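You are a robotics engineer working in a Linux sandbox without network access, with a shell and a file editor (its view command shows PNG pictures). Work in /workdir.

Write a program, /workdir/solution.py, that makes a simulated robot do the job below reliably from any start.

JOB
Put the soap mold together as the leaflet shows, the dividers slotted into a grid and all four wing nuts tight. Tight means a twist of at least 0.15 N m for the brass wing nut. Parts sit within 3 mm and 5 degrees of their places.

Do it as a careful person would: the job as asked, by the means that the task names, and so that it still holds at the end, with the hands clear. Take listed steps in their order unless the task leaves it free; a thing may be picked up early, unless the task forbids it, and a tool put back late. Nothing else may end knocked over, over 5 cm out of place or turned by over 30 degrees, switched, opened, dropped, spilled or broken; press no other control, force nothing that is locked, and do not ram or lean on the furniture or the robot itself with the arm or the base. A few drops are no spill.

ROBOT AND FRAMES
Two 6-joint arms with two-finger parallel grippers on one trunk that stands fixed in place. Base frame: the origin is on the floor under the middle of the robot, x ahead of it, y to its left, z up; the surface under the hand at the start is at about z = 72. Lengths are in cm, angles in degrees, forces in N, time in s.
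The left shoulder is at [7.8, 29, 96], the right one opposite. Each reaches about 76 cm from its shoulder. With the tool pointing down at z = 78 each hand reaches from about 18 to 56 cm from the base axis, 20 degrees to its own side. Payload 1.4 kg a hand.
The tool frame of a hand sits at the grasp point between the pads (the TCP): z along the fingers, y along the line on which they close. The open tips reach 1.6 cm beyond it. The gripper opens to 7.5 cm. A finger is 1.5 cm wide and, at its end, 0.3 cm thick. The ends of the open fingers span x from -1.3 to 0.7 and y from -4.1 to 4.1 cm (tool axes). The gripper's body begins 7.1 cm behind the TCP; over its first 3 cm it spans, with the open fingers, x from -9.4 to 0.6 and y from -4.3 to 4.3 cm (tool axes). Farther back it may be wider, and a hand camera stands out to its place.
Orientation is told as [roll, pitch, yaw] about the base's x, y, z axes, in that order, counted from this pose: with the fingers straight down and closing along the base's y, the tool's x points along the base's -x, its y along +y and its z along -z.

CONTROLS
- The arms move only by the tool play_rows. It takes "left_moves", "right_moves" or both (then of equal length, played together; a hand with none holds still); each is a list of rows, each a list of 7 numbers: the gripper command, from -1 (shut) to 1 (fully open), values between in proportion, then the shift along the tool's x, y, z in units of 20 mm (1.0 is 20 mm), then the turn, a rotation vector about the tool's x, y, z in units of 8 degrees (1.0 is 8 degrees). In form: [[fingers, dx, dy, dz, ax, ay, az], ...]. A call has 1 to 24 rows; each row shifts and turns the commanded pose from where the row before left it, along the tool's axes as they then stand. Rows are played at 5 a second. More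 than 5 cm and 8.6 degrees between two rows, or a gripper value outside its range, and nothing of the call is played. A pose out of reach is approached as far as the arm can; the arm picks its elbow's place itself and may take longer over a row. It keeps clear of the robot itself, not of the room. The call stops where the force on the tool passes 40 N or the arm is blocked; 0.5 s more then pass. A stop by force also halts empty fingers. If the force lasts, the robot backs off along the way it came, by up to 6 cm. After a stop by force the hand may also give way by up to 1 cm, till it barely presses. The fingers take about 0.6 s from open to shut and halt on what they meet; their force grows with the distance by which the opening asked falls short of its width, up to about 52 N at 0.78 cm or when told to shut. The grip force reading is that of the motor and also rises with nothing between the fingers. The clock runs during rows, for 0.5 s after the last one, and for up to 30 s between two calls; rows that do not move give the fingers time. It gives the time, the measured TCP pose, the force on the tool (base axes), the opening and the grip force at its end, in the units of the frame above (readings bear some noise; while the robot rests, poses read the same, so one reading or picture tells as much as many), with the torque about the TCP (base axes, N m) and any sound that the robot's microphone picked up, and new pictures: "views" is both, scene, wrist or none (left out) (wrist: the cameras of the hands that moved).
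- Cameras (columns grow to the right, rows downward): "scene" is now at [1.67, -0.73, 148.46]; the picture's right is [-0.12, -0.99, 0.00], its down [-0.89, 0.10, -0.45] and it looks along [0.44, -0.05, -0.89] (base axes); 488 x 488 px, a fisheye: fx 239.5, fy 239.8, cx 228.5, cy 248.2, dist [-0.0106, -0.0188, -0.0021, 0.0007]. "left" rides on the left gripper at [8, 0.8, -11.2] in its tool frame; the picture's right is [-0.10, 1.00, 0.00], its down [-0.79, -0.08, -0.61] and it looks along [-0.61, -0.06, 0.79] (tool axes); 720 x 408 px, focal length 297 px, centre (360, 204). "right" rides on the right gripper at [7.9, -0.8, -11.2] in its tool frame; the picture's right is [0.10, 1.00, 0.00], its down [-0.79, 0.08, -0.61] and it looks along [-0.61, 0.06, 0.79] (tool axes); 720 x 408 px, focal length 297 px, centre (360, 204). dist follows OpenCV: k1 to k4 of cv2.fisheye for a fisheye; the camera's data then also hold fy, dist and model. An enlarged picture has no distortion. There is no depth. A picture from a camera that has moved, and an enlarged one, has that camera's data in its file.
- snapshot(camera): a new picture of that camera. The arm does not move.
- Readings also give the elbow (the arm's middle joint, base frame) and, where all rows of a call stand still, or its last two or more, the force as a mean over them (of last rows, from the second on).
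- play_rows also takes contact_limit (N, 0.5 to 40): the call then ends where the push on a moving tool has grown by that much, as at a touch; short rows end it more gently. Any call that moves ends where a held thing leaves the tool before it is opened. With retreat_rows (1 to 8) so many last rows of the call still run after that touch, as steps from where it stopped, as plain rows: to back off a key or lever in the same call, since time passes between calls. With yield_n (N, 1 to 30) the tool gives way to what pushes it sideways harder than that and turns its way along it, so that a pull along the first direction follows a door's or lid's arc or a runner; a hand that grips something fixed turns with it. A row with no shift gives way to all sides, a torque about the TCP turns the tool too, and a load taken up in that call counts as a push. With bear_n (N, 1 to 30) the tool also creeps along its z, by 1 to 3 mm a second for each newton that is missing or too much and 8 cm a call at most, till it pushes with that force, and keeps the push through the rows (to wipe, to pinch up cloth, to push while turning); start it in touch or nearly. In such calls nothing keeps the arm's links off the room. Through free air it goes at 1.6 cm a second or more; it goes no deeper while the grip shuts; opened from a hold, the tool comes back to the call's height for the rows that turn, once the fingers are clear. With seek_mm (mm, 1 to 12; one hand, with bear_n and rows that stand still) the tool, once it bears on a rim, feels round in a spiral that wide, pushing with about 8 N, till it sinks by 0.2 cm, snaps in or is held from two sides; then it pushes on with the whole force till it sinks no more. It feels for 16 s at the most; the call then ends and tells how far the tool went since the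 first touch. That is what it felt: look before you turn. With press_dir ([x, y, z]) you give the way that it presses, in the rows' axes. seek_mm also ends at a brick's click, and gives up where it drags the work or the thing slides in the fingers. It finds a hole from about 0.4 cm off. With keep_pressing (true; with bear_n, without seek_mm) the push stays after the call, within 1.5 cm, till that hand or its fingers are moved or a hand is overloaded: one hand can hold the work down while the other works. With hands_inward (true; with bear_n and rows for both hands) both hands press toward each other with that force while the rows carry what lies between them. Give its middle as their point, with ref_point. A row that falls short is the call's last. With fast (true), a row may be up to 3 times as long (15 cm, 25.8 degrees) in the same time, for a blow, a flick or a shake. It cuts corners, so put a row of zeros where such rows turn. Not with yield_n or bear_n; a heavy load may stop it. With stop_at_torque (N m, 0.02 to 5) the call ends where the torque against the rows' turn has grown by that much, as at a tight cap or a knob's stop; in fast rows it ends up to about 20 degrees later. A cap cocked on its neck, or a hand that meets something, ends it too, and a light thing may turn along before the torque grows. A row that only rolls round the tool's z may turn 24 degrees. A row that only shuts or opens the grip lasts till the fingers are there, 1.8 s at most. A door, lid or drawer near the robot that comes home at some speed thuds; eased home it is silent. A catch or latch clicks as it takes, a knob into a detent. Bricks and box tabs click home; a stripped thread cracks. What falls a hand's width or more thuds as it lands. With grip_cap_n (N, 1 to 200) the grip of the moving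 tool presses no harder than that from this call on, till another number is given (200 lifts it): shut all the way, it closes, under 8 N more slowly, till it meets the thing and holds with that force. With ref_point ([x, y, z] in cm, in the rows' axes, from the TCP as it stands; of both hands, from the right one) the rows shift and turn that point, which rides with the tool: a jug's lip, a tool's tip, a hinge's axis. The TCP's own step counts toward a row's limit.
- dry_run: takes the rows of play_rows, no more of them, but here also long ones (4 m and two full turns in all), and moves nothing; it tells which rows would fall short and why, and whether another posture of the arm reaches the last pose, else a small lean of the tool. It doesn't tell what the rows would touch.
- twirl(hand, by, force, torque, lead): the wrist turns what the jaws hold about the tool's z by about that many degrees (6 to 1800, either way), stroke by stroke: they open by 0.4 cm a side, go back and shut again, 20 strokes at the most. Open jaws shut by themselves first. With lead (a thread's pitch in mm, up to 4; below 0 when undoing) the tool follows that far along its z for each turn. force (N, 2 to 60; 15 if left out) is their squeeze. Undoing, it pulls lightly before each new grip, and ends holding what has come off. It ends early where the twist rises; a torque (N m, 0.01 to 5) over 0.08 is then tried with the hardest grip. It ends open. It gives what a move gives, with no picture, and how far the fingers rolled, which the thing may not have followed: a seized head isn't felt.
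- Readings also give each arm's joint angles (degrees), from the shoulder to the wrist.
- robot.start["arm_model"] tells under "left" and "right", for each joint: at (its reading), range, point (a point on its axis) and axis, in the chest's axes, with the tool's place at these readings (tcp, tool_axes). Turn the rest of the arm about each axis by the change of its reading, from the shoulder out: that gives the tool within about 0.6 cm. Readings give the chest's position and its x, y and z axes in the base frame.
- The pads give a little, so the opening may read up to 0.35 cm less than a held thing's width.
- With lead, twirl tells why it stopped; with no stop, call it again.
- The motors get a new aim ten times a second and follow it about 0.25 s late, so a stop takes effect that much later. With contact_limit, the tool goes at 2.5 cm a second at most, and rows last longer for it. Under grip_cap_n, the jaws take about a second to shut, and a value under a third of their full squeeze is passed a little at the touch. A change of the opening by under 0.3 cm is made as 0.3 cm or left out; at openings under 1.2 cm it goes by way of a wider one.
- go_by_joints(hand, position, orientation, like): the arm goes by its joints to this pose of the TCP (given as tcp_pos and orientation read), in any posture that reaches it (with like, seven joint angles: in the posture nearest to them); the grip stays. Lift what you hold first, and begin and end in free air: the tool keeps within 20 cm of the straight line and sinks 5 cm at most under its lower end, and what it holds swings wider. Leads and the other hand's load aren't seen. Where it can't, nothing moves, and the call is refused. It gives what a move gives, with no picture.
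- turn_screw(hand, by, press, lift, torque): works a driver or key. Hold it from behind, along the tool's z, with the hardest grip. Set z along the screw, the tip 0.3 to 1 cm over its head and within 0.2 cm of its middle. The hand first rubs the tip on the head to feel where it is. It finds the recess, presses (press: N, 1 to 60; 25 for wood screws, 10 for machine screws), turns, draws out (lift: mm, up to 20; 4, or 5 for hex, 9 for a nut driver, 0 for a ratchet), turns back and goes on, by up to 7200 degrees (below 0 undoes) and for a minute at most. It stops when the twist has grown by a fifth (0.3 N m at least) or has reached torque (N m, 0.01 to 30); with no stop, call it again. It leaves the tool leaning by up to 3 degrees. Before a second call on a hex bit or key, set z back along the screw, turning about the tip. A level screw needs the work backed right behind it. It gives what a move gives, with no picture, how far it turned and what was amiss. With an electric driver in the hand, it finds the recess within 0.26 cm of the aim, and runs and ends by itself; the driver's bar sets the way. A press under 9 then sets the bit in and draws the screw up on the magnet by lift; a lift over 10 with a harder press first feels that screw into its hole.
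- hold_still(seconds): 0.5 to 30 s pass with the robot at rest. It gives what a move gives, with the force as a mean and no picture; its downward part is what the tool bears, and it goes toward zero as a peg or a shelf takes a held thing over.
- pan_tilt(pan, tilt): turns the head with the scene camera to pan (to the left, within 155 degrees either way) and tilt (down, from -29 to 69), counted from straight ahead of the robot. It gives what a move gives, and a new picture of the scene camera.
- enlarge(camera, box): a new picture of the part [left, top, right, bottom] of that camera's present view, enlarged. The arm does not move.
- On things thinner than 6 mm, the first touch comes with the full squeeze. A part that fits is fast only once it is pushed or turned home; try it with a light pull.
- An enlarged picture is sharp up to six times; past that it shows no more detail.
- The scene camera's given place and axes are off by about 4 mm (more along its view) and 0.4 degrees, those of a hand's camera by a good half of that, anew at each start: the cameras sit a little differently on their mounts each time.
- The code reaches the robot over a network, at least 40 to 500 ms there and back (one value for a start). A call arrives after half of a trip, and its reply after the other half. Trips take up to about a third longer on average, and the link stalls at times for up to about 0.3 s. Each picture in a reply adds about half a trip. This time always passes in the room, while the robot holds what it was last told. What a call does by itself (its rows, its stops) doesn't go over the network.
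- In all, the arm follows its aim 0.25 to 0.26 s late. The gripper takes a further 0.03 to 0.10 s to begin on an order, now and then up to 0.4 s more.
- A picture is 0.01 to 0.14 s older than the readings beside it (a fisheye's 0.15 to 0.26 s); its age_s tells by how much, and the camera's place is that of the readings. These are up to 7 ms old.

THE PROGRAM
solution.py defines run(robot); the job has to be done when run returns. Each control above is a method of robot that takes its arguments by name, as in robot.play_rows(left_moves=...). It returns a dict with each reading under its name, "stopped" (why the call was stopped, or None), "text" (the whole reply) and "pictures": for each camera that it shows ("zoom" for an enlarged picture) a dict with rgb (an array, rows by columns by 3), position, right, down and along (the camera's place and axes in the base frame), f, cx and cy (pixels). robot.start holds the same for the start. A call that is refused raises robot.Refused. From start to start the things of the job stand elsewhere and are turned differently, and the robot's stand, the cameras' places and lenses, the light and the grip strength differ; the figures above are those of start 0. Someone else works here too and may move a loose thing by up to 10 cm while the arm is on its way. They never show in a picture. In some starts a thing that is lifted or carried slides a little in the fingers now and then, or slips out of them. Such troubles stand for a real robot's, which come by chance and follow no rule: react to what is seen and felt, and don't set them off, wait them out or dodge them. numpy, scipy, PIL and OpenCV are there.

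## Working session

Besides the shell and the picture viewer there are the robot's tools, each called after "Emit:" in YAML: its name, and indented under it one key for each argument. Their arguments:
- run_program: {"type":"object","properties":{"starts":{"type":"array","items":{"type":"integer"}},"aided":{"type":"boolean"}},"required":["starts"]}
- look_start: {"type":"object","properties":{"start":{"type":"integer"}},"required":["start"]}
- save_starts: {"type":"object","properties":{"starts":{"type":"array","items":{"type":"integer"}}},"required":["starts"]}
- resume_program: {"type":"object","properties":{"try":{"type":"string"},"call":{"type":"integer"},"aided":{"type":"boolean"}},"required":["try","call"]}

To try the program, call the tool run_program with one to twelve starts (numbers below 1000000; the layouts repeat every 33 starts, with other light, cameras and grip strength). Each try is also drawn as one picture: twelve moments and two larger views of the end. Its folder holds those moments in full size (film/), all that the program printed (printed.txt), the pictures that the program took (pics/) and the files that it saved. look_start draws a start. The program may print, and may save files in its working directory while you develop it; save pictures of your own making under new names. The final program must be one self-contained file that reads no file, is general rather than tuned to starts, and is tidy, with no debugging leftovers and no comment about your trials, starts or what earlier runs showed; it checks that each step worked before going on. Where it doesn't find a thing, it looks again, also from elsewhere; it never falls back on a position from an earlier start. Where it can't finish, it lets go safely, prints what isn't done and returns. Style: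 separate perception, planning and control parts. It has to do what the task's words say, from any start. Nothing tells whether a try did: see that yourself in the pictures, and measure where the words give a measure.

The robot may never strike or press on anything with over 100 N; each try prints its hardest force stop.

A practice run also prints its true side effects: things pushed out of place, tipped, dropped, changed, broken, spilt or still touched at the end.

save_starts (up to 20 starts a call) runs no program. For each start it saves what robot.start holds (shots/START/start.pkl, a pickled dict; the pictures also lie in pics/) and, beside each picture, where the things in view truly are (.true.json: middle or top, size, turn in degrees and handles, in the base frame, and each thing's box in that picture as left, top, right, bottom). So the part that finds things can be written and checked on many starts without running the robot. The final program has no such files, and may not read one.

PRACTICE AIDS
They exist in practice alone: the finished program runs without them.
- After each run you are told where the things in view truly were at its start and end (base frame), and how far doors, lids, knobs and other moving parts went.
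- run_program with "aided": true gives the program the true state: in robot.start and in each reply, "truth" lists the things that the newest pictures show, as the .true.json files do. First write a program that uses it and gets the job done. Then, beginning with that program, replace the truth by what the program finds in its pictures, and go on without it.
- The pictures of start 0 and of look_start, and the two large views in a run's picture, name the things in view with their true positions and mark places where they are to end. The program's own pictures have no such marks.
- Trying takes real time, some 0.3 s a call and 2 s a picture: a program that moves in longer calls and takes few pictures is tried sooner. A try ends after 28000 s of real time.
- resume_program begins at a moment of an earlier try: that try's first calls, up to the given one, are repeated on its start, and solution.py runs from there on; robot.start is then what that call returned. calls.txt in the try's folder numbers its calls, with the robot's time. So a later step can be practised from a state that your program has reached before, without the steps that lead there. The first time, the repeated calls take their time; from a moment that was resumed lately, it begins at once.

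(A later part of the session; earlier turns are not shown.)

Emit:
resume_program:
  try: "027_start7"
  call: 217
  aided: true

```text
start 7: the program ran to its end; ended at 417 s after 10 calls; force stops 0; side effects: none; picture: runs/029_start7/film.png
truly, at the start (base frame, cm): long mold wall middle [54.3, 12.9, 74.5], turned 6.0 degrees; short mold wall middle [61.0, -35.8, 74.5], turned -109.0 degrees; dark clamp bar middle [47.4, -53.3, 72.6], turned 32.0 degrees; long mold wall middle [55.2, 18.6, 74.5], turned 3.0 degrees; short mold wall middle [70.3, -32.6, 74.5], turned -93.0 degrees; dark clamp bar middle [64.8, 43.5, 72.6], turned -142.0 degrees; long white divider middle [54.5, 29.9, 75.0], turned 2.0 degrees; long white divider middle [54.7, 25.7, 75.0], turned 2.0 degrees; short green divider middle [44.5, -28.3, 75.0], turned 3.0 degrees; short green divider middle [44.7, -32.5, 75.0], turned 3.0 degrees; short green divider middle [44.9, -36.7, 75.0], turned 3.0 degrees; short green divider middle [45.1, -40.9, 75.0], turned 3.0 degrees; brass wing nut middle [32.4, 5.6, 72.7], turned 128.0 degrees; brass wing nut middle [36.9, -1.7, 72.7], turned -93.0 degrees; brass wing nut middle [39.3, 4.5, 72.7], turned 54.0 degrees; brass wing nut middle [44.0, 5.9, 72.7], turned 102.0 degrees
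truly, at the end (base frame, cm): long mold wall middle [32.0, -0.1, 76.9], turned 89.0 degrees; short mold wall middle [61.0, -35.8, 74.5], turned -109.0 degrees; dark clamp bar middle [47.4, -53.3, 72.6], turned 32.0 degrees; long mold wall middle [48.6, -0.3, 76.9], turned -91.0 degrees; short mold wall middle [70.3, -32.6, 74.5], turned -93.0 degrees; dark clamp bar middle [64.8, 43.5, 72.6], turned -142.0 degrees; long white divider middle [54.5, 29.9, 75.0], turned 2.0 degrees; long white divider middle [54.7, 25.7, 75.0], turned 2.0 degrees; short green divider middle [44.5, -28.3, 75.0], turned 3.0 degrees; short green divider middle [44.7, -32.5, 75.0], turned 3.0 degrees; short green divider middle [44.9, -36.7, 75.0], turned 3.0 degrees; short green divider middle [45.1, -40.9, 75.0], turned 3.0 degrees; brass wing nut middle [30.1, -40.6, 73.0], turned -178.0 degrees; brass wing nut middle [29.8, -21.9, 73.0], turned 21.0 degrees; brass wing nut middle [49.8, 38.4, 73.0], turned 21.0 degrees; brass wing nut middle [38.5, -22.1, 73.0], turned 29.0 degrees
wall 351 s, cpu 1 s, 11 calls
```

```bash
cd /workdir; cat runs/029_start7/trace.txt; ls runs/029_start7/pics
```

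```text
1 0s   snap [ 0.  0. -0.  0. -0. -0.] 0.13 None
2 0s   snap [-0.32  0.09 -0.53  0.28  1.02  0.  ] 0.115 [ 4.3 -0.5]
3 0s   snap [-0.1   0.06 -0.3   0.14  0.55 -0.02] 0.119 [ 9.5 -0.1]
4 412s   hold [-15.62  74.82 -60.04 -19.95  37.4   86.27] [60.28, -38.32, 79.26] [3.1, -1.1, -0.2]
5 412s   snap [-0.2   0.09 -0.48  0.2   0.78 -0.04] 0.138 [-2.5  0.5]
6 414s   hold [-15.62  74.82 -60.02 -19.94  37.4   86.28] [60.27, -38.31, 79.25] [1.5, -1.9, 0.1]
7 414s   snap [-0.2   0.1  -0.49  0.2   0.8  -0.03] 0.113 [-0.2 -0. ]
8 415s   hold [-15.61  74.82 -60.01 -19.95  37.42  86.28] [60.27, -38.3, 79.24] [2.8, -1.5, 0.1]
9 415s   snap [-0.2   0.11 -0.5   0.21  0.81 -0.02] 0.135 [-0.1 -0. ]
10 417s   hold [-15.61  74.82 -60.01 -19.95  37.43  86.28] [60.27, -38.29, 79.24] [2.2, -1.8, 1.3]
253_right.json
253_right.png
254_right.json
254_right.png
255_right.json
255_right.png
257_right.json
257_right.png
259_right.json
259_right.png
261_right.json
261_right.png
```

```bash
cd /workdir; ls; ls dev dev/src; wc -l dev/src/*; cat dev/mk.sh; cat dev/tr.sh; cat dev/ed.py
```

```text
__pycache__
dev
pics
runs
shots
solution.py
start0
dev:
calls.py
e1.py
e10.py
e11.py
e12.py
e13.py
e14.py
e15.py
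e16.py
e17.py
e18.py
e19.py
e2.py
e3.py
e4.py
e5.py
e6.py
e7.py
e8.py
e9.py
ed.py
explib.py
explib2.py
kin.py
layouts.pkl
lib.py
mk.sh
mont.py
p.py
plot.py
rig.py
src
t1.py
t1.txt
t10.py
t11.py
t12.py
t13.py
t14.py
t15.py
t16.py
t17.py
t18.py
t19.py
t2.py
t20.py
t21.py
t22.py
t23.py
t24.py
t25.py
t26.py
t27.py
t28.py
t29.py
t3.py
t30.py
t31.py
t32.py
t33.py
t34.py
t35.py
t36.py
t37.py
t38.py
t4.py
t5.py
t6.py
t7.py
t8.py
t9.py
tr.sh

dev/src:
a_geometry.py
b_models.py
c_vision.py
c_vision2.py
d_arm.py
e_plan.py
f_control.py
g_calib.py
h_skills.py
   118 dev/src/a_geometry.py
   203 dev/src/b_models.py
   342 dev/src/c_vision.py
   267 dev/src/c_vision2.py
   146 dev/src/d_arm.py
   573 dev/src/e_plan.py
   247 dev/src/f_control.py
    65 dev/src/g_calib.py
   350 dev/src/h_skills.py
  2311 total
#!/bin/sh
# usage: mk.sh eN [state.pkl]
cd /workdir; cat dev/src/*.py dev/rig.py > solution.py
if [ -n "$2" ]; then python3 -c "
import base64,sys
print('import base64\nSTATE=pickle.loads(base64.b64decode(%r))'%base64.b64encode(open('$2','rb').read()))" >> solution.py; else echo "STATE=None" >> solution.py; fi
cat dev/$1.py >> solution.py; python3 -m py_compile solution.py
#!/bin/sh
# tr.sh RUN from to [pattern]
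awk -v a=$2 -v b=$3 '$1>=a && $1<=b {$2="";print}' /workdir/runs/$1/trace.txt | grep -E "${4:-.}" | sed 's/  */ /g; s/\[ /[/g; s/ \]/]/g; s/0\.\([0-9]\)/.\1/g' | cut -c1-170
def sub(f,a,b):
    f='/workdir/dev/src/'+{'a':'a_geometry','b':'b_models','c':'c_vision','c2':'c_vision2','d':'d_arm','e':'e_plan','f':'f_control','g':'g_calib','h':'h_skills','i':'i_job'}[f]+'.py' if len(f)<3 else f
    s=open(f).read(); assert s.count(a)==1,(f,a,s.count(a)); open(f,'w').write(s.replace(a,b))
def between(f,a,z,b):
    """replace from the start of a up to (not including) z"""
    f='/workdir/dev/src/'+{'a':'a_geometry','b':'b_models','c':'c_vision','c2':'c_vision2','d':'d_arm','e':'e_plan','f':'f_control','g':'g_calib','h':'h_skills','i':'i_job'}[f]+'.py' if len(f)<3 else f
    s=open(f).read(); assert s.count(a)==1,(f,a,s.count(a)); i=s.index(a); j=s.index(z,i+1) if z else len(s); open(f,'w').write(s[:i]+b+s[j:])
```

```bash
cd /workdir; cat dev/src/a_geometry.py dev/src/b_models.py
```

```text
"""Assembles the soap mold with two soft arms, steered by the cameras.

Parts of this file: geometry, part models, perception, arm model, planning, control, the job.
Lengths are in cm; angles are in radians unless a name or a comment says degrees.
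"""
import collections
import itertools

import cv2
import numpy as np
from scipy import ndimage
from scipy.optimize import least_squares
from scipy.spatial import ConvexHull
from scipy.spatial.transform import Rotation

# ======================================================================================
# Geometry
# ======================================================================================

X, Y, Z = np.eye(3)
DEG = np.pi / 180
TOOL_DOWN = np.diag([-1.0, 1.0, -1.0])


class Trouble(Exception):
    """A step did not work out."""


def unit(v):
    v = np.asarray(v, float)
    return v / np.maximum(np.linalg.norm(v, axis=-1, keepdims=True), 1e-12)


def length(v):
    return float(np.linalg.norm(v))


def wrap(angle):
    return (angle + np.pi) % (2 * np.pi) - np.pi


def turn(vector):
    """The rotation matrix of a rotation vector."""
    return cv2.Rodrigues(np.array(vector, float))[0]


def turn_of(rotation):
    """The rotation vector of a rotation matrix."""
    return Rotation.from_matrix(rotation).as_rotvec()


def frame(position=(0, 0, 0), rotation=None):
    pose = np.eye(4)
    pose[:3, 3] = position
    if rotation is not None:
        pose[:3, :3] = rotation
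    return pose


def flat(x, y, z, yaw=0.0):
    return frame((x, y, z), turn(Z * yaw))


def inverse(pose):
    return frame(-pose[:3, :3].T @ pose[:3, 3], pose[:3, :3].T)


def apply(pose, points):
    return np.asarray(points, float) @ pose[:3, :3].T + pose[:3, 3]


def carried(poses, points):
    """Points in the axes of many poses."""
    return points @ np.swapaxes(poses[..., :3, :3], -1, -2) + poses[..., None, :3, 3]


def yaw_of(pose):
    return float(np.arctan2(pose[1, 0], pose[0, 0]))


def shifted(pose, shift):
    return frame(pose[:3, 3] + shift, pose[:3, :3])


def twisted(pose, twist, pivot):
    """The pose after a shift twist[:3] and a turn twist[3:] about the pivot."""
    rotation = turn(twist[3:])
    return frame(pivot + rotation @ (pose[:3, 3] - pivot) + twist[:3], rotation @ pose[:3, :3])


def twist_between(start, end):
    return np.r_[end[:3, 3] - start[:3, 3], turn_of(end[:3, :3] @ start[:3, :3].T)]


def blend(start, end, share):
    return twisted(start, twist_between(start, end) * share, start[:3, 3])


def angle_between(a, b):
    return float(np.arccos(np.clip(unit(a) @ unit(b), -1, 1)))


def tool_rotation(degrees):
    """The tool's axes for [roll, pitch, yaw] as the robot tells them."""
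    return Rotation.from_euler("xyz", degrees, degrees=True).as_matrix() @ TOOL_DOWN


def tool_degrees(rotation):
    return Rotation.from_matrix(rotation @ TOOL_DOWN).as_euler("xyz", degrees=True)


def tool_axes(approach, closing):
    """The tool's axes with z along approach and y as near to closing as can be."""
    z = unit(approach)
    y = unit(closing - z * (closing @ z))
    return np.column_stack([np.cross(y, z), y, z])


# ======================================================================================
# Models of the kit and of the gripper, as unions of convex solids
# ======================================================================================

TABLE_Z = 72.0
PLATE = np.array([20.9, 28.9, 2.4])
STUD_X, STUD_Y, STUD_TOP = 8.6, 11.3, 9.65
WALL_HEIGHT, DIVIDER_HEIGHT, BAR_HEIGHT = 5.0, 4.4, 1.2
HOLE_SIDE = 0.3                       # a long wall's holes lie this far behind its middle
WHITE_PLACES = (-2.467, 2.467)
GREEN_PLACES = (-6.48, -2.16, 2.16, 6.48)
RACK_PITCH, RACK_FLOOR = 4.2, 0.8
HUB, HUB_HEIGHT, WING_SPAN = 1.5, 1.07, 3.4   # a nut's hub and wings

TABLE, PINE, OAK, RACK, DARK, GREEN, WHITE, SHEET, LINER, BRASS, STEEL, HOLE, FINGER, ROBOT, UNKNOWN = range(15)


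class Solid:
    """The convex hull of some corners: its face planes and its edges.

    A decal is a thin patch that shows only its upper (1) or lower (-1) outline.
    """

    def __init__(self, corners, material, decal=0):
        corners = np.array(corners, float)
        hull = ConvexHull(corners)
        _, first, face = np.unique(hull.equations.round(4) + 0.0, axis=0, return_index=True,
                                   return_inverse=True)
        self.corners, self.material = corners[hull.vertices], material
        self.planes = hull.equations[first]
        self.edges = []
        for i, j in zip(*np.nonzero(hull.neighbors > np.arange(len(face))[:, None])):
            normals = self.planes[face[[i, hull.neighbors[i, j]]], :3]
            if normals[0] @ normals[1] < 0.9999 and not (decal and (decal * normals[:, 2]).max() < 0.5):
                self.edges.append((*corners[np.delete(hull.simplices[i], j)], *normals))


def box(x, y, z, material, decal=0):
    return Solid(list(itertools.product(x, y, z)), material, decal)


def slab(outline, y, material):
    """An outline in x and z, drawn out along y."""
    return Solid([(x, side, z) for x, z in outline for side in y], material)


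def round_solid(x, y, rings, material, decal=0, sides=12):
    """A body of revolution about an upright axis, from (height, radius) pairs."""
    angles = (np.arange(sides) + 0.5) * 2 * np.pi / sides
    grow = 2 / (1 + np.cos(np.pi / sides))
    return Solid([(x + grow * r * np.cos(a), y + grow * r * np.sin(a), z)
                  for z, r in rings for a in angles], material, decal)


def panel(x0, x1, z0, z1, cuts):
    """A rectangle with its corners cut: bottom left, bottom right, top right, top left."""
    a, b, c, d = cuts
    return [(x0, z0 + a), (x0 + a, z0), (x1 - b, z0), (x1, z0 + b),
            (x1, z1 - c), (x1 - c, z1), (x0 + d, z1), (x0, z1 - d)]


def both(half):
    return (-half, half)


class Shape:
    """Solids, with points spread along their edges for matching against pictures.

    On edges that are shorter than a length, the points count for more.
    """

    def __init__(self, solids, spacing=0.2, short=0.01):
        self.solids = solids
        rows = []
        for solid in solids:
            for a, b, n1, n2 in solid.edges:
                stress = np.clip(short / length(b - a), 1, 4)
                count = max(1, int(round(length(b - a) / spacing * stress)))
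                for i in range(count):
                    rows.append(np.r_[a + (b - a) * (i + 0.5) / count, unit(b - a), n1, n2,
                                      length(b - a) / count * stress, (i * 0.618034 + len(rows) * 1e-9) % 1])
        rows = np.array(rows)
        self.points, self.tangents = rows[:, 0:3], rows[:, 3:6]
        self.normals1, self.normals2 = rows[:, 6:9], rows[:, 9:12]
        self.spacing, self.rank = rows[:, 12], rows[:, 13]
        self.crease = (self.normals1 * self.normals2).sum(1) < 0.8
        corners = np.vstack([solid.corners for solid in solids])
        self.low, self.high = corners.min(0), corners.max(0)
        self.corners = np.array(list(itertools.product(*zip(self.low, self.high))))


def base_shape():
    top = PLATE[2]
    solids = [box(both(PLATE[0] / 2), both(PLATE[1] / 2), (0.25, top), OAK),
              box(both(6.53), both(10.03), (top, top + 0.01), LINER, decal=1)]
    for x, y in itertools.product(both(STUD_X), both(STUD_Y)):
        solids.append(round_solid(x, y, [(top, 0.32), (STUD_TOP - 0.15, 0.32), (STUD_TOP, 0.2)], STEEL))
    return Shape(solids)


def long_wall_shape():
    h, cut, near, far = WALL_HEIGHT / 2, 0.12, STUD_Y - 0.74, STUD_Y + 0.74
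    solids = [box(both(13.4), (-0.6, 1.1), both(h), PINE),
              slab(panel(-near, near, -h, h, [cut] * 4), (-1.1, -0.6), PINE),
              slab(panel(far, 13.4, -h, h, [cut, 0, 0, cut]), (-1.1, -0.6), PINE),
              slab(panel(-13.4, -far, -h, h, [0, cut, cut, 0]), (-1.1, -0.6), PINE)]
    solids += [round_solid(x, HOLE_SIDE, [(h, 0.33), (h + 0.01, 0.33)], HOLE, decal=1)
               for x in both(STUD_Y)]
    return Shape(solids)


def short_wall_shape():
    h, cut, lead = WALL_HEIGHT / 2, 0.3, 0.1
    near, far = WHITE_PLACES[1] - 0.25, WHITE_PLACES[1] + 0.25
    return Shape([slab(panel(-7.65, 7.65, -h, h, [cut] * 4), (-0.18, 0.7), PINE),
                  slab(panel(-near, near, -h, h, [lead] * 4), (-0.7, -0.18), PINE),
                  slab(panel(far, 7.65, -h, h, [lead, cut, cut, lead]), (-0.7, -0.18), PINE),
                  slab(panel(-7.65, -far, -h, h, [cut, lead, lead, cut]), (-0.7, -0.18), PINE)])


def divider_shape(half, slots, up, material):
    """A divider whose slots open upward (up = 1) or downward (up = -1)."""
    h, cut, lead = DIVIDER_HEIGHT / 2, 0.25, 0.2
    stops = [-half] + [x + side for x in slots for side in both(0.24)] + [half]
    outlines = [panel(-half, half, -h, -0.05, [cut, cut, 0, 0])]
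    outlines += [panel(a, b, -0.05, h, [0, 0, cut if b == half else lead, cut if a == -half else lead])
                 for a, b in zip(stops[::2], stops[1::2])]
    return Shape([slab([(x, up * z) for x, z in outline], both(0.2), material) for outline in outlines], short=1.6)


def bar_shape():
    h = BAR_HEIGHT / 2
    return Shape([box(both(9.9), both(1.0), both(h), DARK)]
                 + [round_solid(x, 0, [(h, 0.33), (h + 0.01, 0.33)], HOLE, decal=1)
                    for x in both(STUD_X)])


def nut_shape():
    """The origin is the middle of the hub's underside; the wings spread along x and rise along z."""
    wing = [(0.7, 0.3), (1.5, 0.7), (WING_SPAN / 2, 1.53), (1.33, 1.9), (0.62, 1.03)]
    return Shape([round_solid(0, 0, [(0, HUB / 2), (0.95, HUB / 2), (HUB_HEIGHT, 0.63)], BRASS, sides=16),
                  round_solid(0, 0, [(HUB_HEIGHT, 0.33), (HUB_HEIGHT + 0.01, 0.33)], UNKNOWN, decal=1),
                  round_solid(0, 0, [(-0.01, 0.39), (0, 0.39)], UNKNOWN, decal=-1)]
                 + [slab([(side * x, z) for x, z in wing], both(0.15), BRASS) for side in both(1)],
                 spacing=0.1)


def rack_shape(half_x, half_y, rail_x):
    """A divider holder; its dividers run along x."""
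    return Shape([box(both(half_x), both(half_y), (0, RACK_FLOOR), RACK)]
                 + [box((x - 0.6, x + 0.6), both(half_y), (RACK_FLOOR, 2.0), RACK) for x in both(rail_x)])


SHAPES = {
    "base": base_shape(),
    "long wall": long_wall_shape(),
    "short wall": short_wall_shape(),
    "white divider": divider_shape(10.9, GREEN_PLACES, 1, WHITE),
    "green divider": divider_shape(7.1, WHITE_PLACES, -1, GREEN),
    "bar": bar_shape(),
    "nut": nut_shape(),
    "white rack": rack_shape(9.0, 4.2, 7.9),
    "green rack": rack_shape(5.2, 8.4, 4.1),
    "leaflet": Shape([slab([(0, 0), (0, 0.4), (14.0, 26.5), (14.5, 26.3)], both(21.0), SHEET)], spacing=0.5),
}


FINGER_TIP = np.array([0.1, 0.0, 1.55])
FINGER_SECTIONS = [(1.55, -0.52, 0.24), (-1.14, -2.52, 0.72), (-3.9, -4.24, 1.87), (-6.3, -9.0, 2.6)]


def finger_shape(side, material, sections):
    """A finger in tool axes, with its pad at y = 0, from sections of (z, least x, thickness)."""
    return Shape([Solid([(x, side * y, z) for z, back, thick in pair for x in (back, 0.7) for y in (0, thick)],
                        material) for pair in zip(sections, sections[1:])])


FINGERS = {side: finger_shape(side, ROBOT, FINGER_SECTIONS) for side in both(1)}
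PALM = Shape([box((-9.4, 0.7), both(4.3), (-10.1, -6.3), ROBOT),
              round_solid(-4.4, 0, [(-19.5, 3.2), (-10.1, 3.2)], ROBOT)], spacing=1.0)
CAMERA_STICK = Shape([box((6.3, 9.6), both(2.2), (-13.5, -9.9), ROBOT),
                      box((0.0, 7.0), both(1.5), (-14.0, -11.0), ROBOT)], spacing=1.0)
ARM_LINKS = [Shape([round_solid(0, 0, [(-4.5, radius), (span + 4.5, radius)], ROBOT, sides=8)], spacing=5.0)
             for span, radius in ((26.4, 5.0), (25.2, 6.0), (7.4, 4.8))]


class Body:
    """A thing in the room with its believed pose."""

    def __init__(self, kind, pose, shape=None):
        self.kind, self.pose = kind, pose
        self.shape = shape or SHAPES[kind]

    @property
    def position(self):
        return self.pose[:3, 3]


def gripper_bodies(tool, width):
    return [Body("robot", tool @ frame((0, side * width / 2, 0)), FINGERS[side]) for side in both(1)] \
        + [Body("robot", tool, PALM)]
```

```bash
cd /workdir; cat dev/src/c_vision.py
```

```text
# ======================================================================================
# Perception: fitting the models' edges to pictures
# ======================================================================================

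# A material's look on an upward face: log brightness, log(red / green), log(blue / green).
# The last number is the share of its colour that it keeps in deep shade.
LOOKS = np.array([
    [3.95, -0.28, 0.20, 0.0],   # TABLE
    [4.85, 0.30, -0.48, 0.6],   # PINE
    [4.35, 0.40, -0.50, 0.5],   # OAK
    [3.95, 0.28, -0.38, 0.2],   # RACK
    [3.70, 0.25, -0.12, 0.2],   # DARK
    [4.55, -0.32, -0.24, 0.4],  # GREEN
    [5.25, 0.04, -0.04, 0.0],   # WHITE
    [5.05, 0.05, -0.05, 0.0],   # SHEET
    [4.50, 0.07, -0.08, 0.0],   # LINER
    [4.20, 0.38, -0.58, 0.3],   # BRASS
    [4.20, 0.10, -0.08, 0.0],   # STEEL
    [3.30, 0.30, -0.30, 0.0],   # HOLE
    [3.60, 0.00, 0.05, 0.0],    # FINGER
    [4.00, 0.00, 0.05, 0.0],    # ROBOT
    [4.30, 0.00, 0.00, 0.0],    # UNKNOWN
])
SIDE_SHADE = 0.35            # how much darker an upright face is
BRIGHTNESS_WEIGHT = 0.5


def colour_miss(looks, expected):
    """How far measured colours are from all that a material can show in light and shade."""
    colour, seen = expected[..., 1:3], looks[..., 1:]
    share = (seen * colour).sum(-1) / ((colour ** 2).sum(-1) + 1e-6)
    return np.linalg.norm(seen - colour * np.clip(share, expected[..., 3], 1.6)[..., None], axis=-1)


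def told_pose(picture):
    axes = np.column_stack([picture["right"], picture["down"], picture["along"]])
    return frame(picture["position"], Rotation.from_matrix(axes).as_matrix())


class View:
    """One picture with its camera. The pose's columns are the picture's right, down and along."""

    def __init__(self, picture, pose=None, blockers=(), veils=(), tint=(0, 0, 0)):
        self.picture, self.rgb = picture, picture["rgb"].astype(np.float32)
        self.told = told_pose(picture)
        self.pose = self.told.copy() if pose is None else pose
        self.f, self.centre = picture["f"], np.array([picture["cx"], picture["cy"]]) - 0.5
        self.size = np.array(self.rgb.shape[1::-1])
        self._blockers = [(b.shape, inverse(self.pose) @ b.pose) for b in blockers]
        self._veils = [(b.shape, inverse(self.pose) @ b.pose) for b in veils]
        logs = np.log(cv2.GaussianBlur(self.rgb, (0, 0), 0.7) + 12)
        self.looks = np.dstack([logs.mean(2), logs[..., 0] - logs[..., 1], logs[..., 2] - logs[..., 1]])
        self.looks -= np.float32(tint)

    @property
    def eye(self):
        return self.pose[:3, 3]

    @property
    def blockers(self):
        """The robot's own parts, which keep their place in the picture."""
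        return [Body("robot", self.pose @ pose, shape) for shape, pose in self._blockers]

    @property
    def veils(self):
        """Parts of the robot that are only roughly known: what lies behind them may or may not show."""
        return [Body("robot", self.pose @ pose, shape) for shape, pose in self._veils]

    def project(self, points):
        """Pixels and depths of points."""
        local = (points - self.eye) @ self.pose[:3, :3]
        depth = local[..., 2]
        return self.centre + self.f * local[..., :2] / np.maximum(depth, 1e-3)[..., None], depth

    def rays(self, pixels):
        """Directions through pixels, scaled to a depth of one."""
        plane = (np.asarray(pixels, float) - self.centre) / self.f
        return np.concatenate([plane, np.ones_like(plane[..., :1])], -1) @ self.pose[:3, :3].T

    def on_level(self, pixels, z):
        rays = self.rays(pixels)
        return self.eye + rays * ((z - self.eye[2]) / rays[..., 2])[..., None]

    def inside(self, pixels, margin=0):
        return ((pixels >= margin) & (pixels <= self.size - 1 - margin)).all(-1)

    def sample(self, image, pixels):
        grid = pixels.reshape(len(pixels), -1, 2).astype(np.float32)
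        values = cv2.remap(image, grid, None, cv2.INTER_LINEAR, borderMode=cv2.BORDER_REPLICATE)
        return values.reshape(pixels.shape[:-1] + image.shape[2:])

    def covers(self, corners, pixels):
        """Which pixels lie within the picture of these corners' bounds."""
        spots, depth = self.project(corners)
        if depth.min() < 0.5:
            return np.full(len(pixels), depth.max() > 0.5)
        return ((pixels >= spots.min(0)) & (pixels <= spots.max(0))).all(1)

    def cast(self, pixels, bodies):
        """What each pixel should show: depth, number of the body (-1 for none), material, normal."""
        rays = self.rays(pixels)
        downward = rays[:, 2] < -0.05
        depth = np.where(downward, (TABLE_Z - self.eye[2]) / np.minimum(rays[:, 2], -0.05), 1e4)
        spot = self.eye + rays * depth[:, None]
        on_table = downward & (spot[:, 0] > 12) & (spot[:, 0] < 90) & (np.abs(spot[:, 1]) < 70)
        material = np.where(on_table, TABLE, UNKNOWN)
        owner, normal = np.full(len(pixels), -1), np.tile(Z, (len(pixels), 1))
        for number, body in enumerate(bodies):
            near = np.nonzero(self.covers(apply(body.pose, body.shape.corners), pixels))[0]
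            if not len(near):
                continue
            eye, local = apply(inverse(body.pose), self.eye), rays[near] @ body.pose[:3, :3]
            for solid in body.shape.solids:
                some = np.nonzero(self.covers(apply(body.pose, solid.corners), pixels[near]))[0]
                if not len(some):
                    continue
                rate = local[some] @ solid.planes[:, :3].T
                rate[np.abs(rate) < 1e-9] = 1e-9
                cross = -(solid.planes[:, :3] @ eye + solid.planes[:, 3]) / rate
                entries = np.where(rate < 0, cross, -np.inf)
                entry, leave = entries.max(1), np.where(rate > 0, cross, np.inf).min(1)
                hit = (entry < leave) & (entry > 0) & (entry < depth[near[some]] - 1e-6)
                index = near[some[hit]]
                depth[index], owner[index], material[index] = entry[hit], number, solid.material
                normal[index] = solid.planes[entries[hit].argmax(1), :3] @ body.pose[:3, :3].T
        return depth, owner, material, normal


def tint_of(views, things):
    """A camera's colour cast, from what its views show of the upward faces of known things."""
    materials, looks = [], []
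    for view in views:
        pixels = 3.0 + 6 * np.argwhere(np.ones(view.size // 6))
        _, _, material, normal = view.cast(pixels, things + view.blockers + view.veils)
        materials.append(np.where(normal[:, 2] > 0.9, material, UNKNOWN))
        looks.append(view.sample(view.looks, pixels[:, None])[:, 0])
    materials, looks = np.concatenate(materials), np.concatenate(looks)
    casts = [np.median(looks[materials == m], 0) - LOOKS[m, :3] for m in (TABLE, PINE, OAK, RACK, DARK, GREEN)
             if (materials == m).sum() > 10]
    return np.median(casts, 0) * (0, 1, 1)


class Freedom:
    """A way in which bodies or views may be off together: spread holds one-sigma twists as columns."""

    def __init__(self, movers, pivot, spread):
        self.movers, self.pivot, self.spread = list(movers), np.array(pivot, float), spread
        self.state = np.zeros(spread.shape[1])

    def step(self, change):
        twist = self.spread @ change
        for mover in self.movers:
            mover.pose = twisted(mover.pose, twist, self.pivot)
        self.pivot = self.pivot + twist[:3]
        self.state = self.state + change


def spread_of(shift, degrees, axes=np.eye(3)):
    """One-sigma twists: shifts along the axes and turns about them; zeros are left out."""
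    spread = np.zeros((6, 6))
    spread[:3, :3] = axes * np.broadcast_to(shift, 3)
    spread[3:, 3:] = axes * np.broadcast_to(degrees, 3) * DEG
    return spread[:, np.abs(spread).sum(0) > 0]


def sliding(bodies, shift, degrees):
    """The freedom of things that stand on the table."""
    return Freedom(bodies, np.mean([b.position for b in bodies], 0),
                   spread_of((shift, shift, 0), (0, 0, degrees)))


class Edges:
    """The model edges that one view should show, and how well each offset across them fits."""

    def __init__(self, view, targets, scenery, gap):
        self.view = view
        bodies = list(targets) + [b for b in scenery if b not in targets] + view.blockers
        found = [self._facing(body, gap) for body in targets]
        self.owner = np.concatenate([np.full(len(f[0]), i) for i, f in enumerate(found)])
        self.points, self.pixels, self.across, self.depth = (np.concatenate(c) for c in zip(*found))
        count = len(self.owner)
        probes = np.concatenate([self.pixels + side * self.across for side in (-1.2, 1.2, -0.05, 0.05)])
        depth, owner, material, normal = (a.reshape(4, count, *a.shape[1:]) for a in view.cast(probes, bodies))
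        hidden = depth[2:].min(0) < self.depth - 0.12
        same = (material[0] == material[1]) & ((normal[0] * normal[1]).sum(1) > 0.9) \
            & (np.abs(depth[0] - depth[1]) < 0.3 + 6 * self.depth / view.f)
        keep = ~hidden & ~same & (owner[:2] == self.owner).any(0) & (material[:2] != ROBOT).all(0)
        self.materials = material[:2]
        self.expected = LOOKS[material[:2]]
        self.expected[..., 0] -= SIDE_SHADE * (1 - np.clip(normal[:2, :, 2], 0, 1))
        self.materials, self.expected = self.materials[:, keep], self.expected[:, keep]
        for name in ("owner", "points", "pixels", "across", "depth"):
            setattr(self, name, getattr(self, name)[keep])
        self.veiled = view.cast(self.pixels, view.veils)[1] >= 0

    def _facing(self, body, gap):
        """Points on a body's outline and on its creases that face the camera, about gap pixels apart."""
        shape, view = body.shape, self.view
        sight = apply(inverse(body.pose), view.eye) - shape.points
        front1, front2 = (sight * shape.normals1).sum(1) > 0, (sight * shape.normals2).sum(1) > 0
        keep = np.nonzero((front1 != front2) | (front1 & shape.crease))[0]
        points = apply(body.pose, shape.points[keep])
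        pixels, depth = view.project(points)
        along = (view.project(points + 0.01 * shape.tangents[keep] @ body.pose[:3, :3].T)[0] - pixels) / 0.01
        apart = np.linalg.norm(along, axis=1) * shape.spacing[keep]
        good = (depth > 2) & view.inside(pixels, 4) & (shape.rank[keep] < apart / gap) & (apart > 0.3)
        return points[good], pixels[good], unit(along[good])[:, ::-1] * (1, -1), depth[good]

    def rates(self, targets, freedom):
        """Pixels by which each point moves across its edge for one sigma of a freedom."""
        view = self.view
        sign = np.array([body in freedom.movers for body in targets], float)[self.owner] \
            - (view in freedom.movers)
        back = -(self.across * (self.pixels - view.centre)).sum(1) / view.f
        pull = np.column_stack([self.across, back]) @ view.pose[:3, :3].T * (view.f / self.depth)[:, None]
        return np.hstack([pull, np.cross(self.points - freedom.pivot, pull)]) @ freedom.spread * sign[:, None]

    def _profile(self, image, offsets):
        line = self.pixels[:, None] + self.across[:, None] * offsets[..., None]
        along = self.across[:, None, ::-1] * (1.2, -1.2)
        return sum(self.view.sample(image, line + k * along) for k in (-1, 0, 1)) / 3

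    def scores(self, reach):
        """For whole-pixel offsets within reach: how much the picture there looks like this edge."""
        looks = self._profile(self.view.looks, np.arange(-reach - 2.0, reach + 3)[None])
        sides = np.stack([looks[:, :-4], looks[:, 4:]])
        weights = np.array([BRIGHTNESS_WEIGHT, 1, 1])
        step = (looks[:, 3:-1] + looks[:, 4:] - looks[:, :-4] - looks[:, 1:-3]) * weights / 2
        wanted = ((self.expected[1] - self.expected[0])[:, :3] * weights)[:, None]
        size = np.linalg.norm(wanted, axis=2)
        known = self.materials != UNKNOWN
        signed = (known.all(0) & (self.materials[0] != self.materials[1]))[:, None] & (size > 0.15)
        hue = wanted * (0, 1, 1)
        along = np.maximum((step * wanted).sum(2) / np.maximum(size, 0.1),
                           (step * hue).sum(2) / np.maximum(np.linalg.norm(hue, axis=2), 0.3))
        self.contrast = np.maximum(np.where(signed, along, 0.7 * np.linalg.norm(step, axis=2)), 0)
        strength = self.contrast ** 2 / (self.contrast ** 2 + (0.2 * np.clip(size, 0.25, 0.8)) ** 2)
        slack = 0.15 + 0.1 * size + 0.15 * np.isin(self.materials, (STEEL, WHITE, HOLE))[..., None]
        miss = (colour_miss(sides, self.expected[:, :, None]) / slack) ** 2
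        return strength * np.exp(-0.5 * (miss * known[..., None]).sum(0))

    def sharpen(self, offsets):
        """Moves whole-pixel offsets onto the steepest change of colour."""
        steps = np.arange(-3, 3.01, 0.5)
        colours = self._profile(self.view.rgb, offsets[:, None] + steps)
        way = unit(colours[:, 9:11].mean(1) - colours[:, 2:4].mean(1))
        slope = np.maximum(np.einsum("nsc,nc->ns", colours[:, 2:] - colours[:, :-2], way), 0)
        slope = np.maximum(slope - 0.3 * slope[:, 3:8].max(1, keepdims=True), 0) + 1e-6
        centre = np.zeros(len(offsets))
        for _ in range(3):
            weight = slope * np.exp(-0.5 * ((steps[1:-1] - centre[:, None]) / 1.3) ** 2)
            centre = (weight * steps[1:-1]).sum(1) / weight.sum(1)
        return offsets + centre


class Match:
    """The outcome of a fit: how well each body's edges are borne out, and what doubt is left."""

    def __init__(self, targets, seen, agreement, freedoms, covariance):
        self.targets, self.agreement = targets, agreement
        self.owner = np.concatenate([np.zeros(0, int)] + [edges.owner for edges in seen])
        self.veiled = np.concatenate([np.zeros(0, bool)] + [edges.veiled for edges in seen])
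        self.freedoms, self.covariance = freedoms, covariance

    def _of(self, bodies):
        return np.isin(self.owner, [self.targets.index(b) for b in bodies or self.targets])

    def expected(self, *bodies):
        """How many edge points should show."""
        return float(np.where(self.veiled, self.agreement, 1)[self._of(bodies)].sum())

    def support(self, *bodies):
        return float(self.agreement[self._of(bodies)].sum())

    def quality(self, *bodies):
        return self.support(*bodies) / (self.expected(*bodies) + 3)

    def doubt(self, mover, point, against=None):
        """The standard deviation of a mover's point along x, y and z, against another mover's."""
        rates = np.hstack([
            (f.spread[:3] + np.cross(f.spread[3:].T, point - f.pivot).T)
            * ((mover in f.movers) - (against in f.movers)) for f in self.freedoms])
        return np.sqrt(np.diag(rates @ self.covariance @ rates.T))


def search_freedoms(scores, rates, state, reach, random):
    """The step that puts most edge points on likely edges, by a narrowing random search."""
    if len(scores) > 500:
        some = random.choice(len(scores), 500, replace=False)
        scores, rates = scores[some], rates[some]
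    rows = np.arange(len(scores)) * scores.shape[1]
    mean, root = -state, np.eye(len(state))
    for _ in range(9):
        blur = max(0.3 * np.median(np.linalg.norm(rates @ root, axis=1)), 0.8)
        field = ndimage.gaussian_filter1d(ndimage.maximum_filter1d(scores, 2 * int(blur / 2) + 1, axis=1),
                                          blur * 0.7, axis=1, mode="constant")
        field[:, [0, -1]] = field.mean(1, keepdims=True)
        steps = mean + random.standard_normal((700, len(state))) @ root.T
        offsets = np.clip(np.rint(steps @ rates.T + reach), 0, 2 * reach).astype(np.intp)
        worth = field.ravel()[offsets + rows].mean(1) - 0.002 * ((steps + state) ** 2).sum(1)
        best = steps[np.argsort(-worth)[:35]]
        mean = best[:12].mean(0)
        root = np.linalg.cholesky(0.75 * (best - mean).T @ (best - mean) / 35 + 0.25 * root @ root.T
                                  + 1e-9 * np.eye(len(state)))
    return mean


def fit(views, targets, freedoms, scenery=(), searches=1, gap=6.0):
    """Moves bodies and views within their freedoms till the targets' edges lie on the pictures' edges."""
    random = np.random.default_rng(1)
    splits = np.cumsum([len(f.state) for f in freedoms])[:-1]
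    match = Match(targets, [], np.zeros(0), freedoms, np.eye(sum(len(f.state) for f in freedoms)))
    for stage in range(searches + 2):
        seen = [e for e in (Edges(view, targets, scenery, gap) for view in views) if len(e.owner)]
        if not seen:
            break
        state = np.concatenate([f.state for f in freedoms])
        rates = np.vstack([np.hstack([e.rates(targets, f) for f in freedoms]) for e in seen])
        reach = 5
        if stage < searches:
            reach = int(np.clip(2.5 * np.percentile(np.linalg.norm(rates, axis=1), 80) + 3, 6, 70))
        scores = np.vstack([e.scores(reach) for e in seen])
        step = search_freedoms(scores, rates, state, reach, random) if stage < searches else 0 * state
        contrast = np.vstack([e.contrast for e in seen])
        peaks = scores * (contrast >= ndimage.maximum_filter1d(contrast, 3, axis=1))
        bounds = np.cumsum([len(e.owner) for e in seen])[:-1]
        for width in (2.5, 1.5, 1.0) if stage <= searches else (1.2, 0.8):
            apart = np.arange(-reach, reach + 1) - (rates @ step)[:, None]
            pick = (peaks / (1 + (apart / width) ** 2)).argmax(1)
            worth = peaks[np.arange(len(pick)), pick]
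            offsets = np.concatenate([e.sharpen(o) for e, o in zip(seen, np.split(pick - reach, bounds))])
            for _ in range(4):
                agreement = worth / (1 + ((offsets - rates @ step) / width) ** 2) ** 2
                information = rates.T @ (rates * agreement[:, None]) + np.eye(len(state))
                step = np.linalg.solve(information, rates.T @ (agreement * offsets) - state)
        for freedom, change in zip(freedoms, np.split(step, splits)):
            freedom.step(change)
        agreement = worth / (1 + ((offsets - rates @ step) / 1.3) ** 4)
        match = Match(targets, seen, agreement, freedoms, np.linalg.inv(information))
    return match
```

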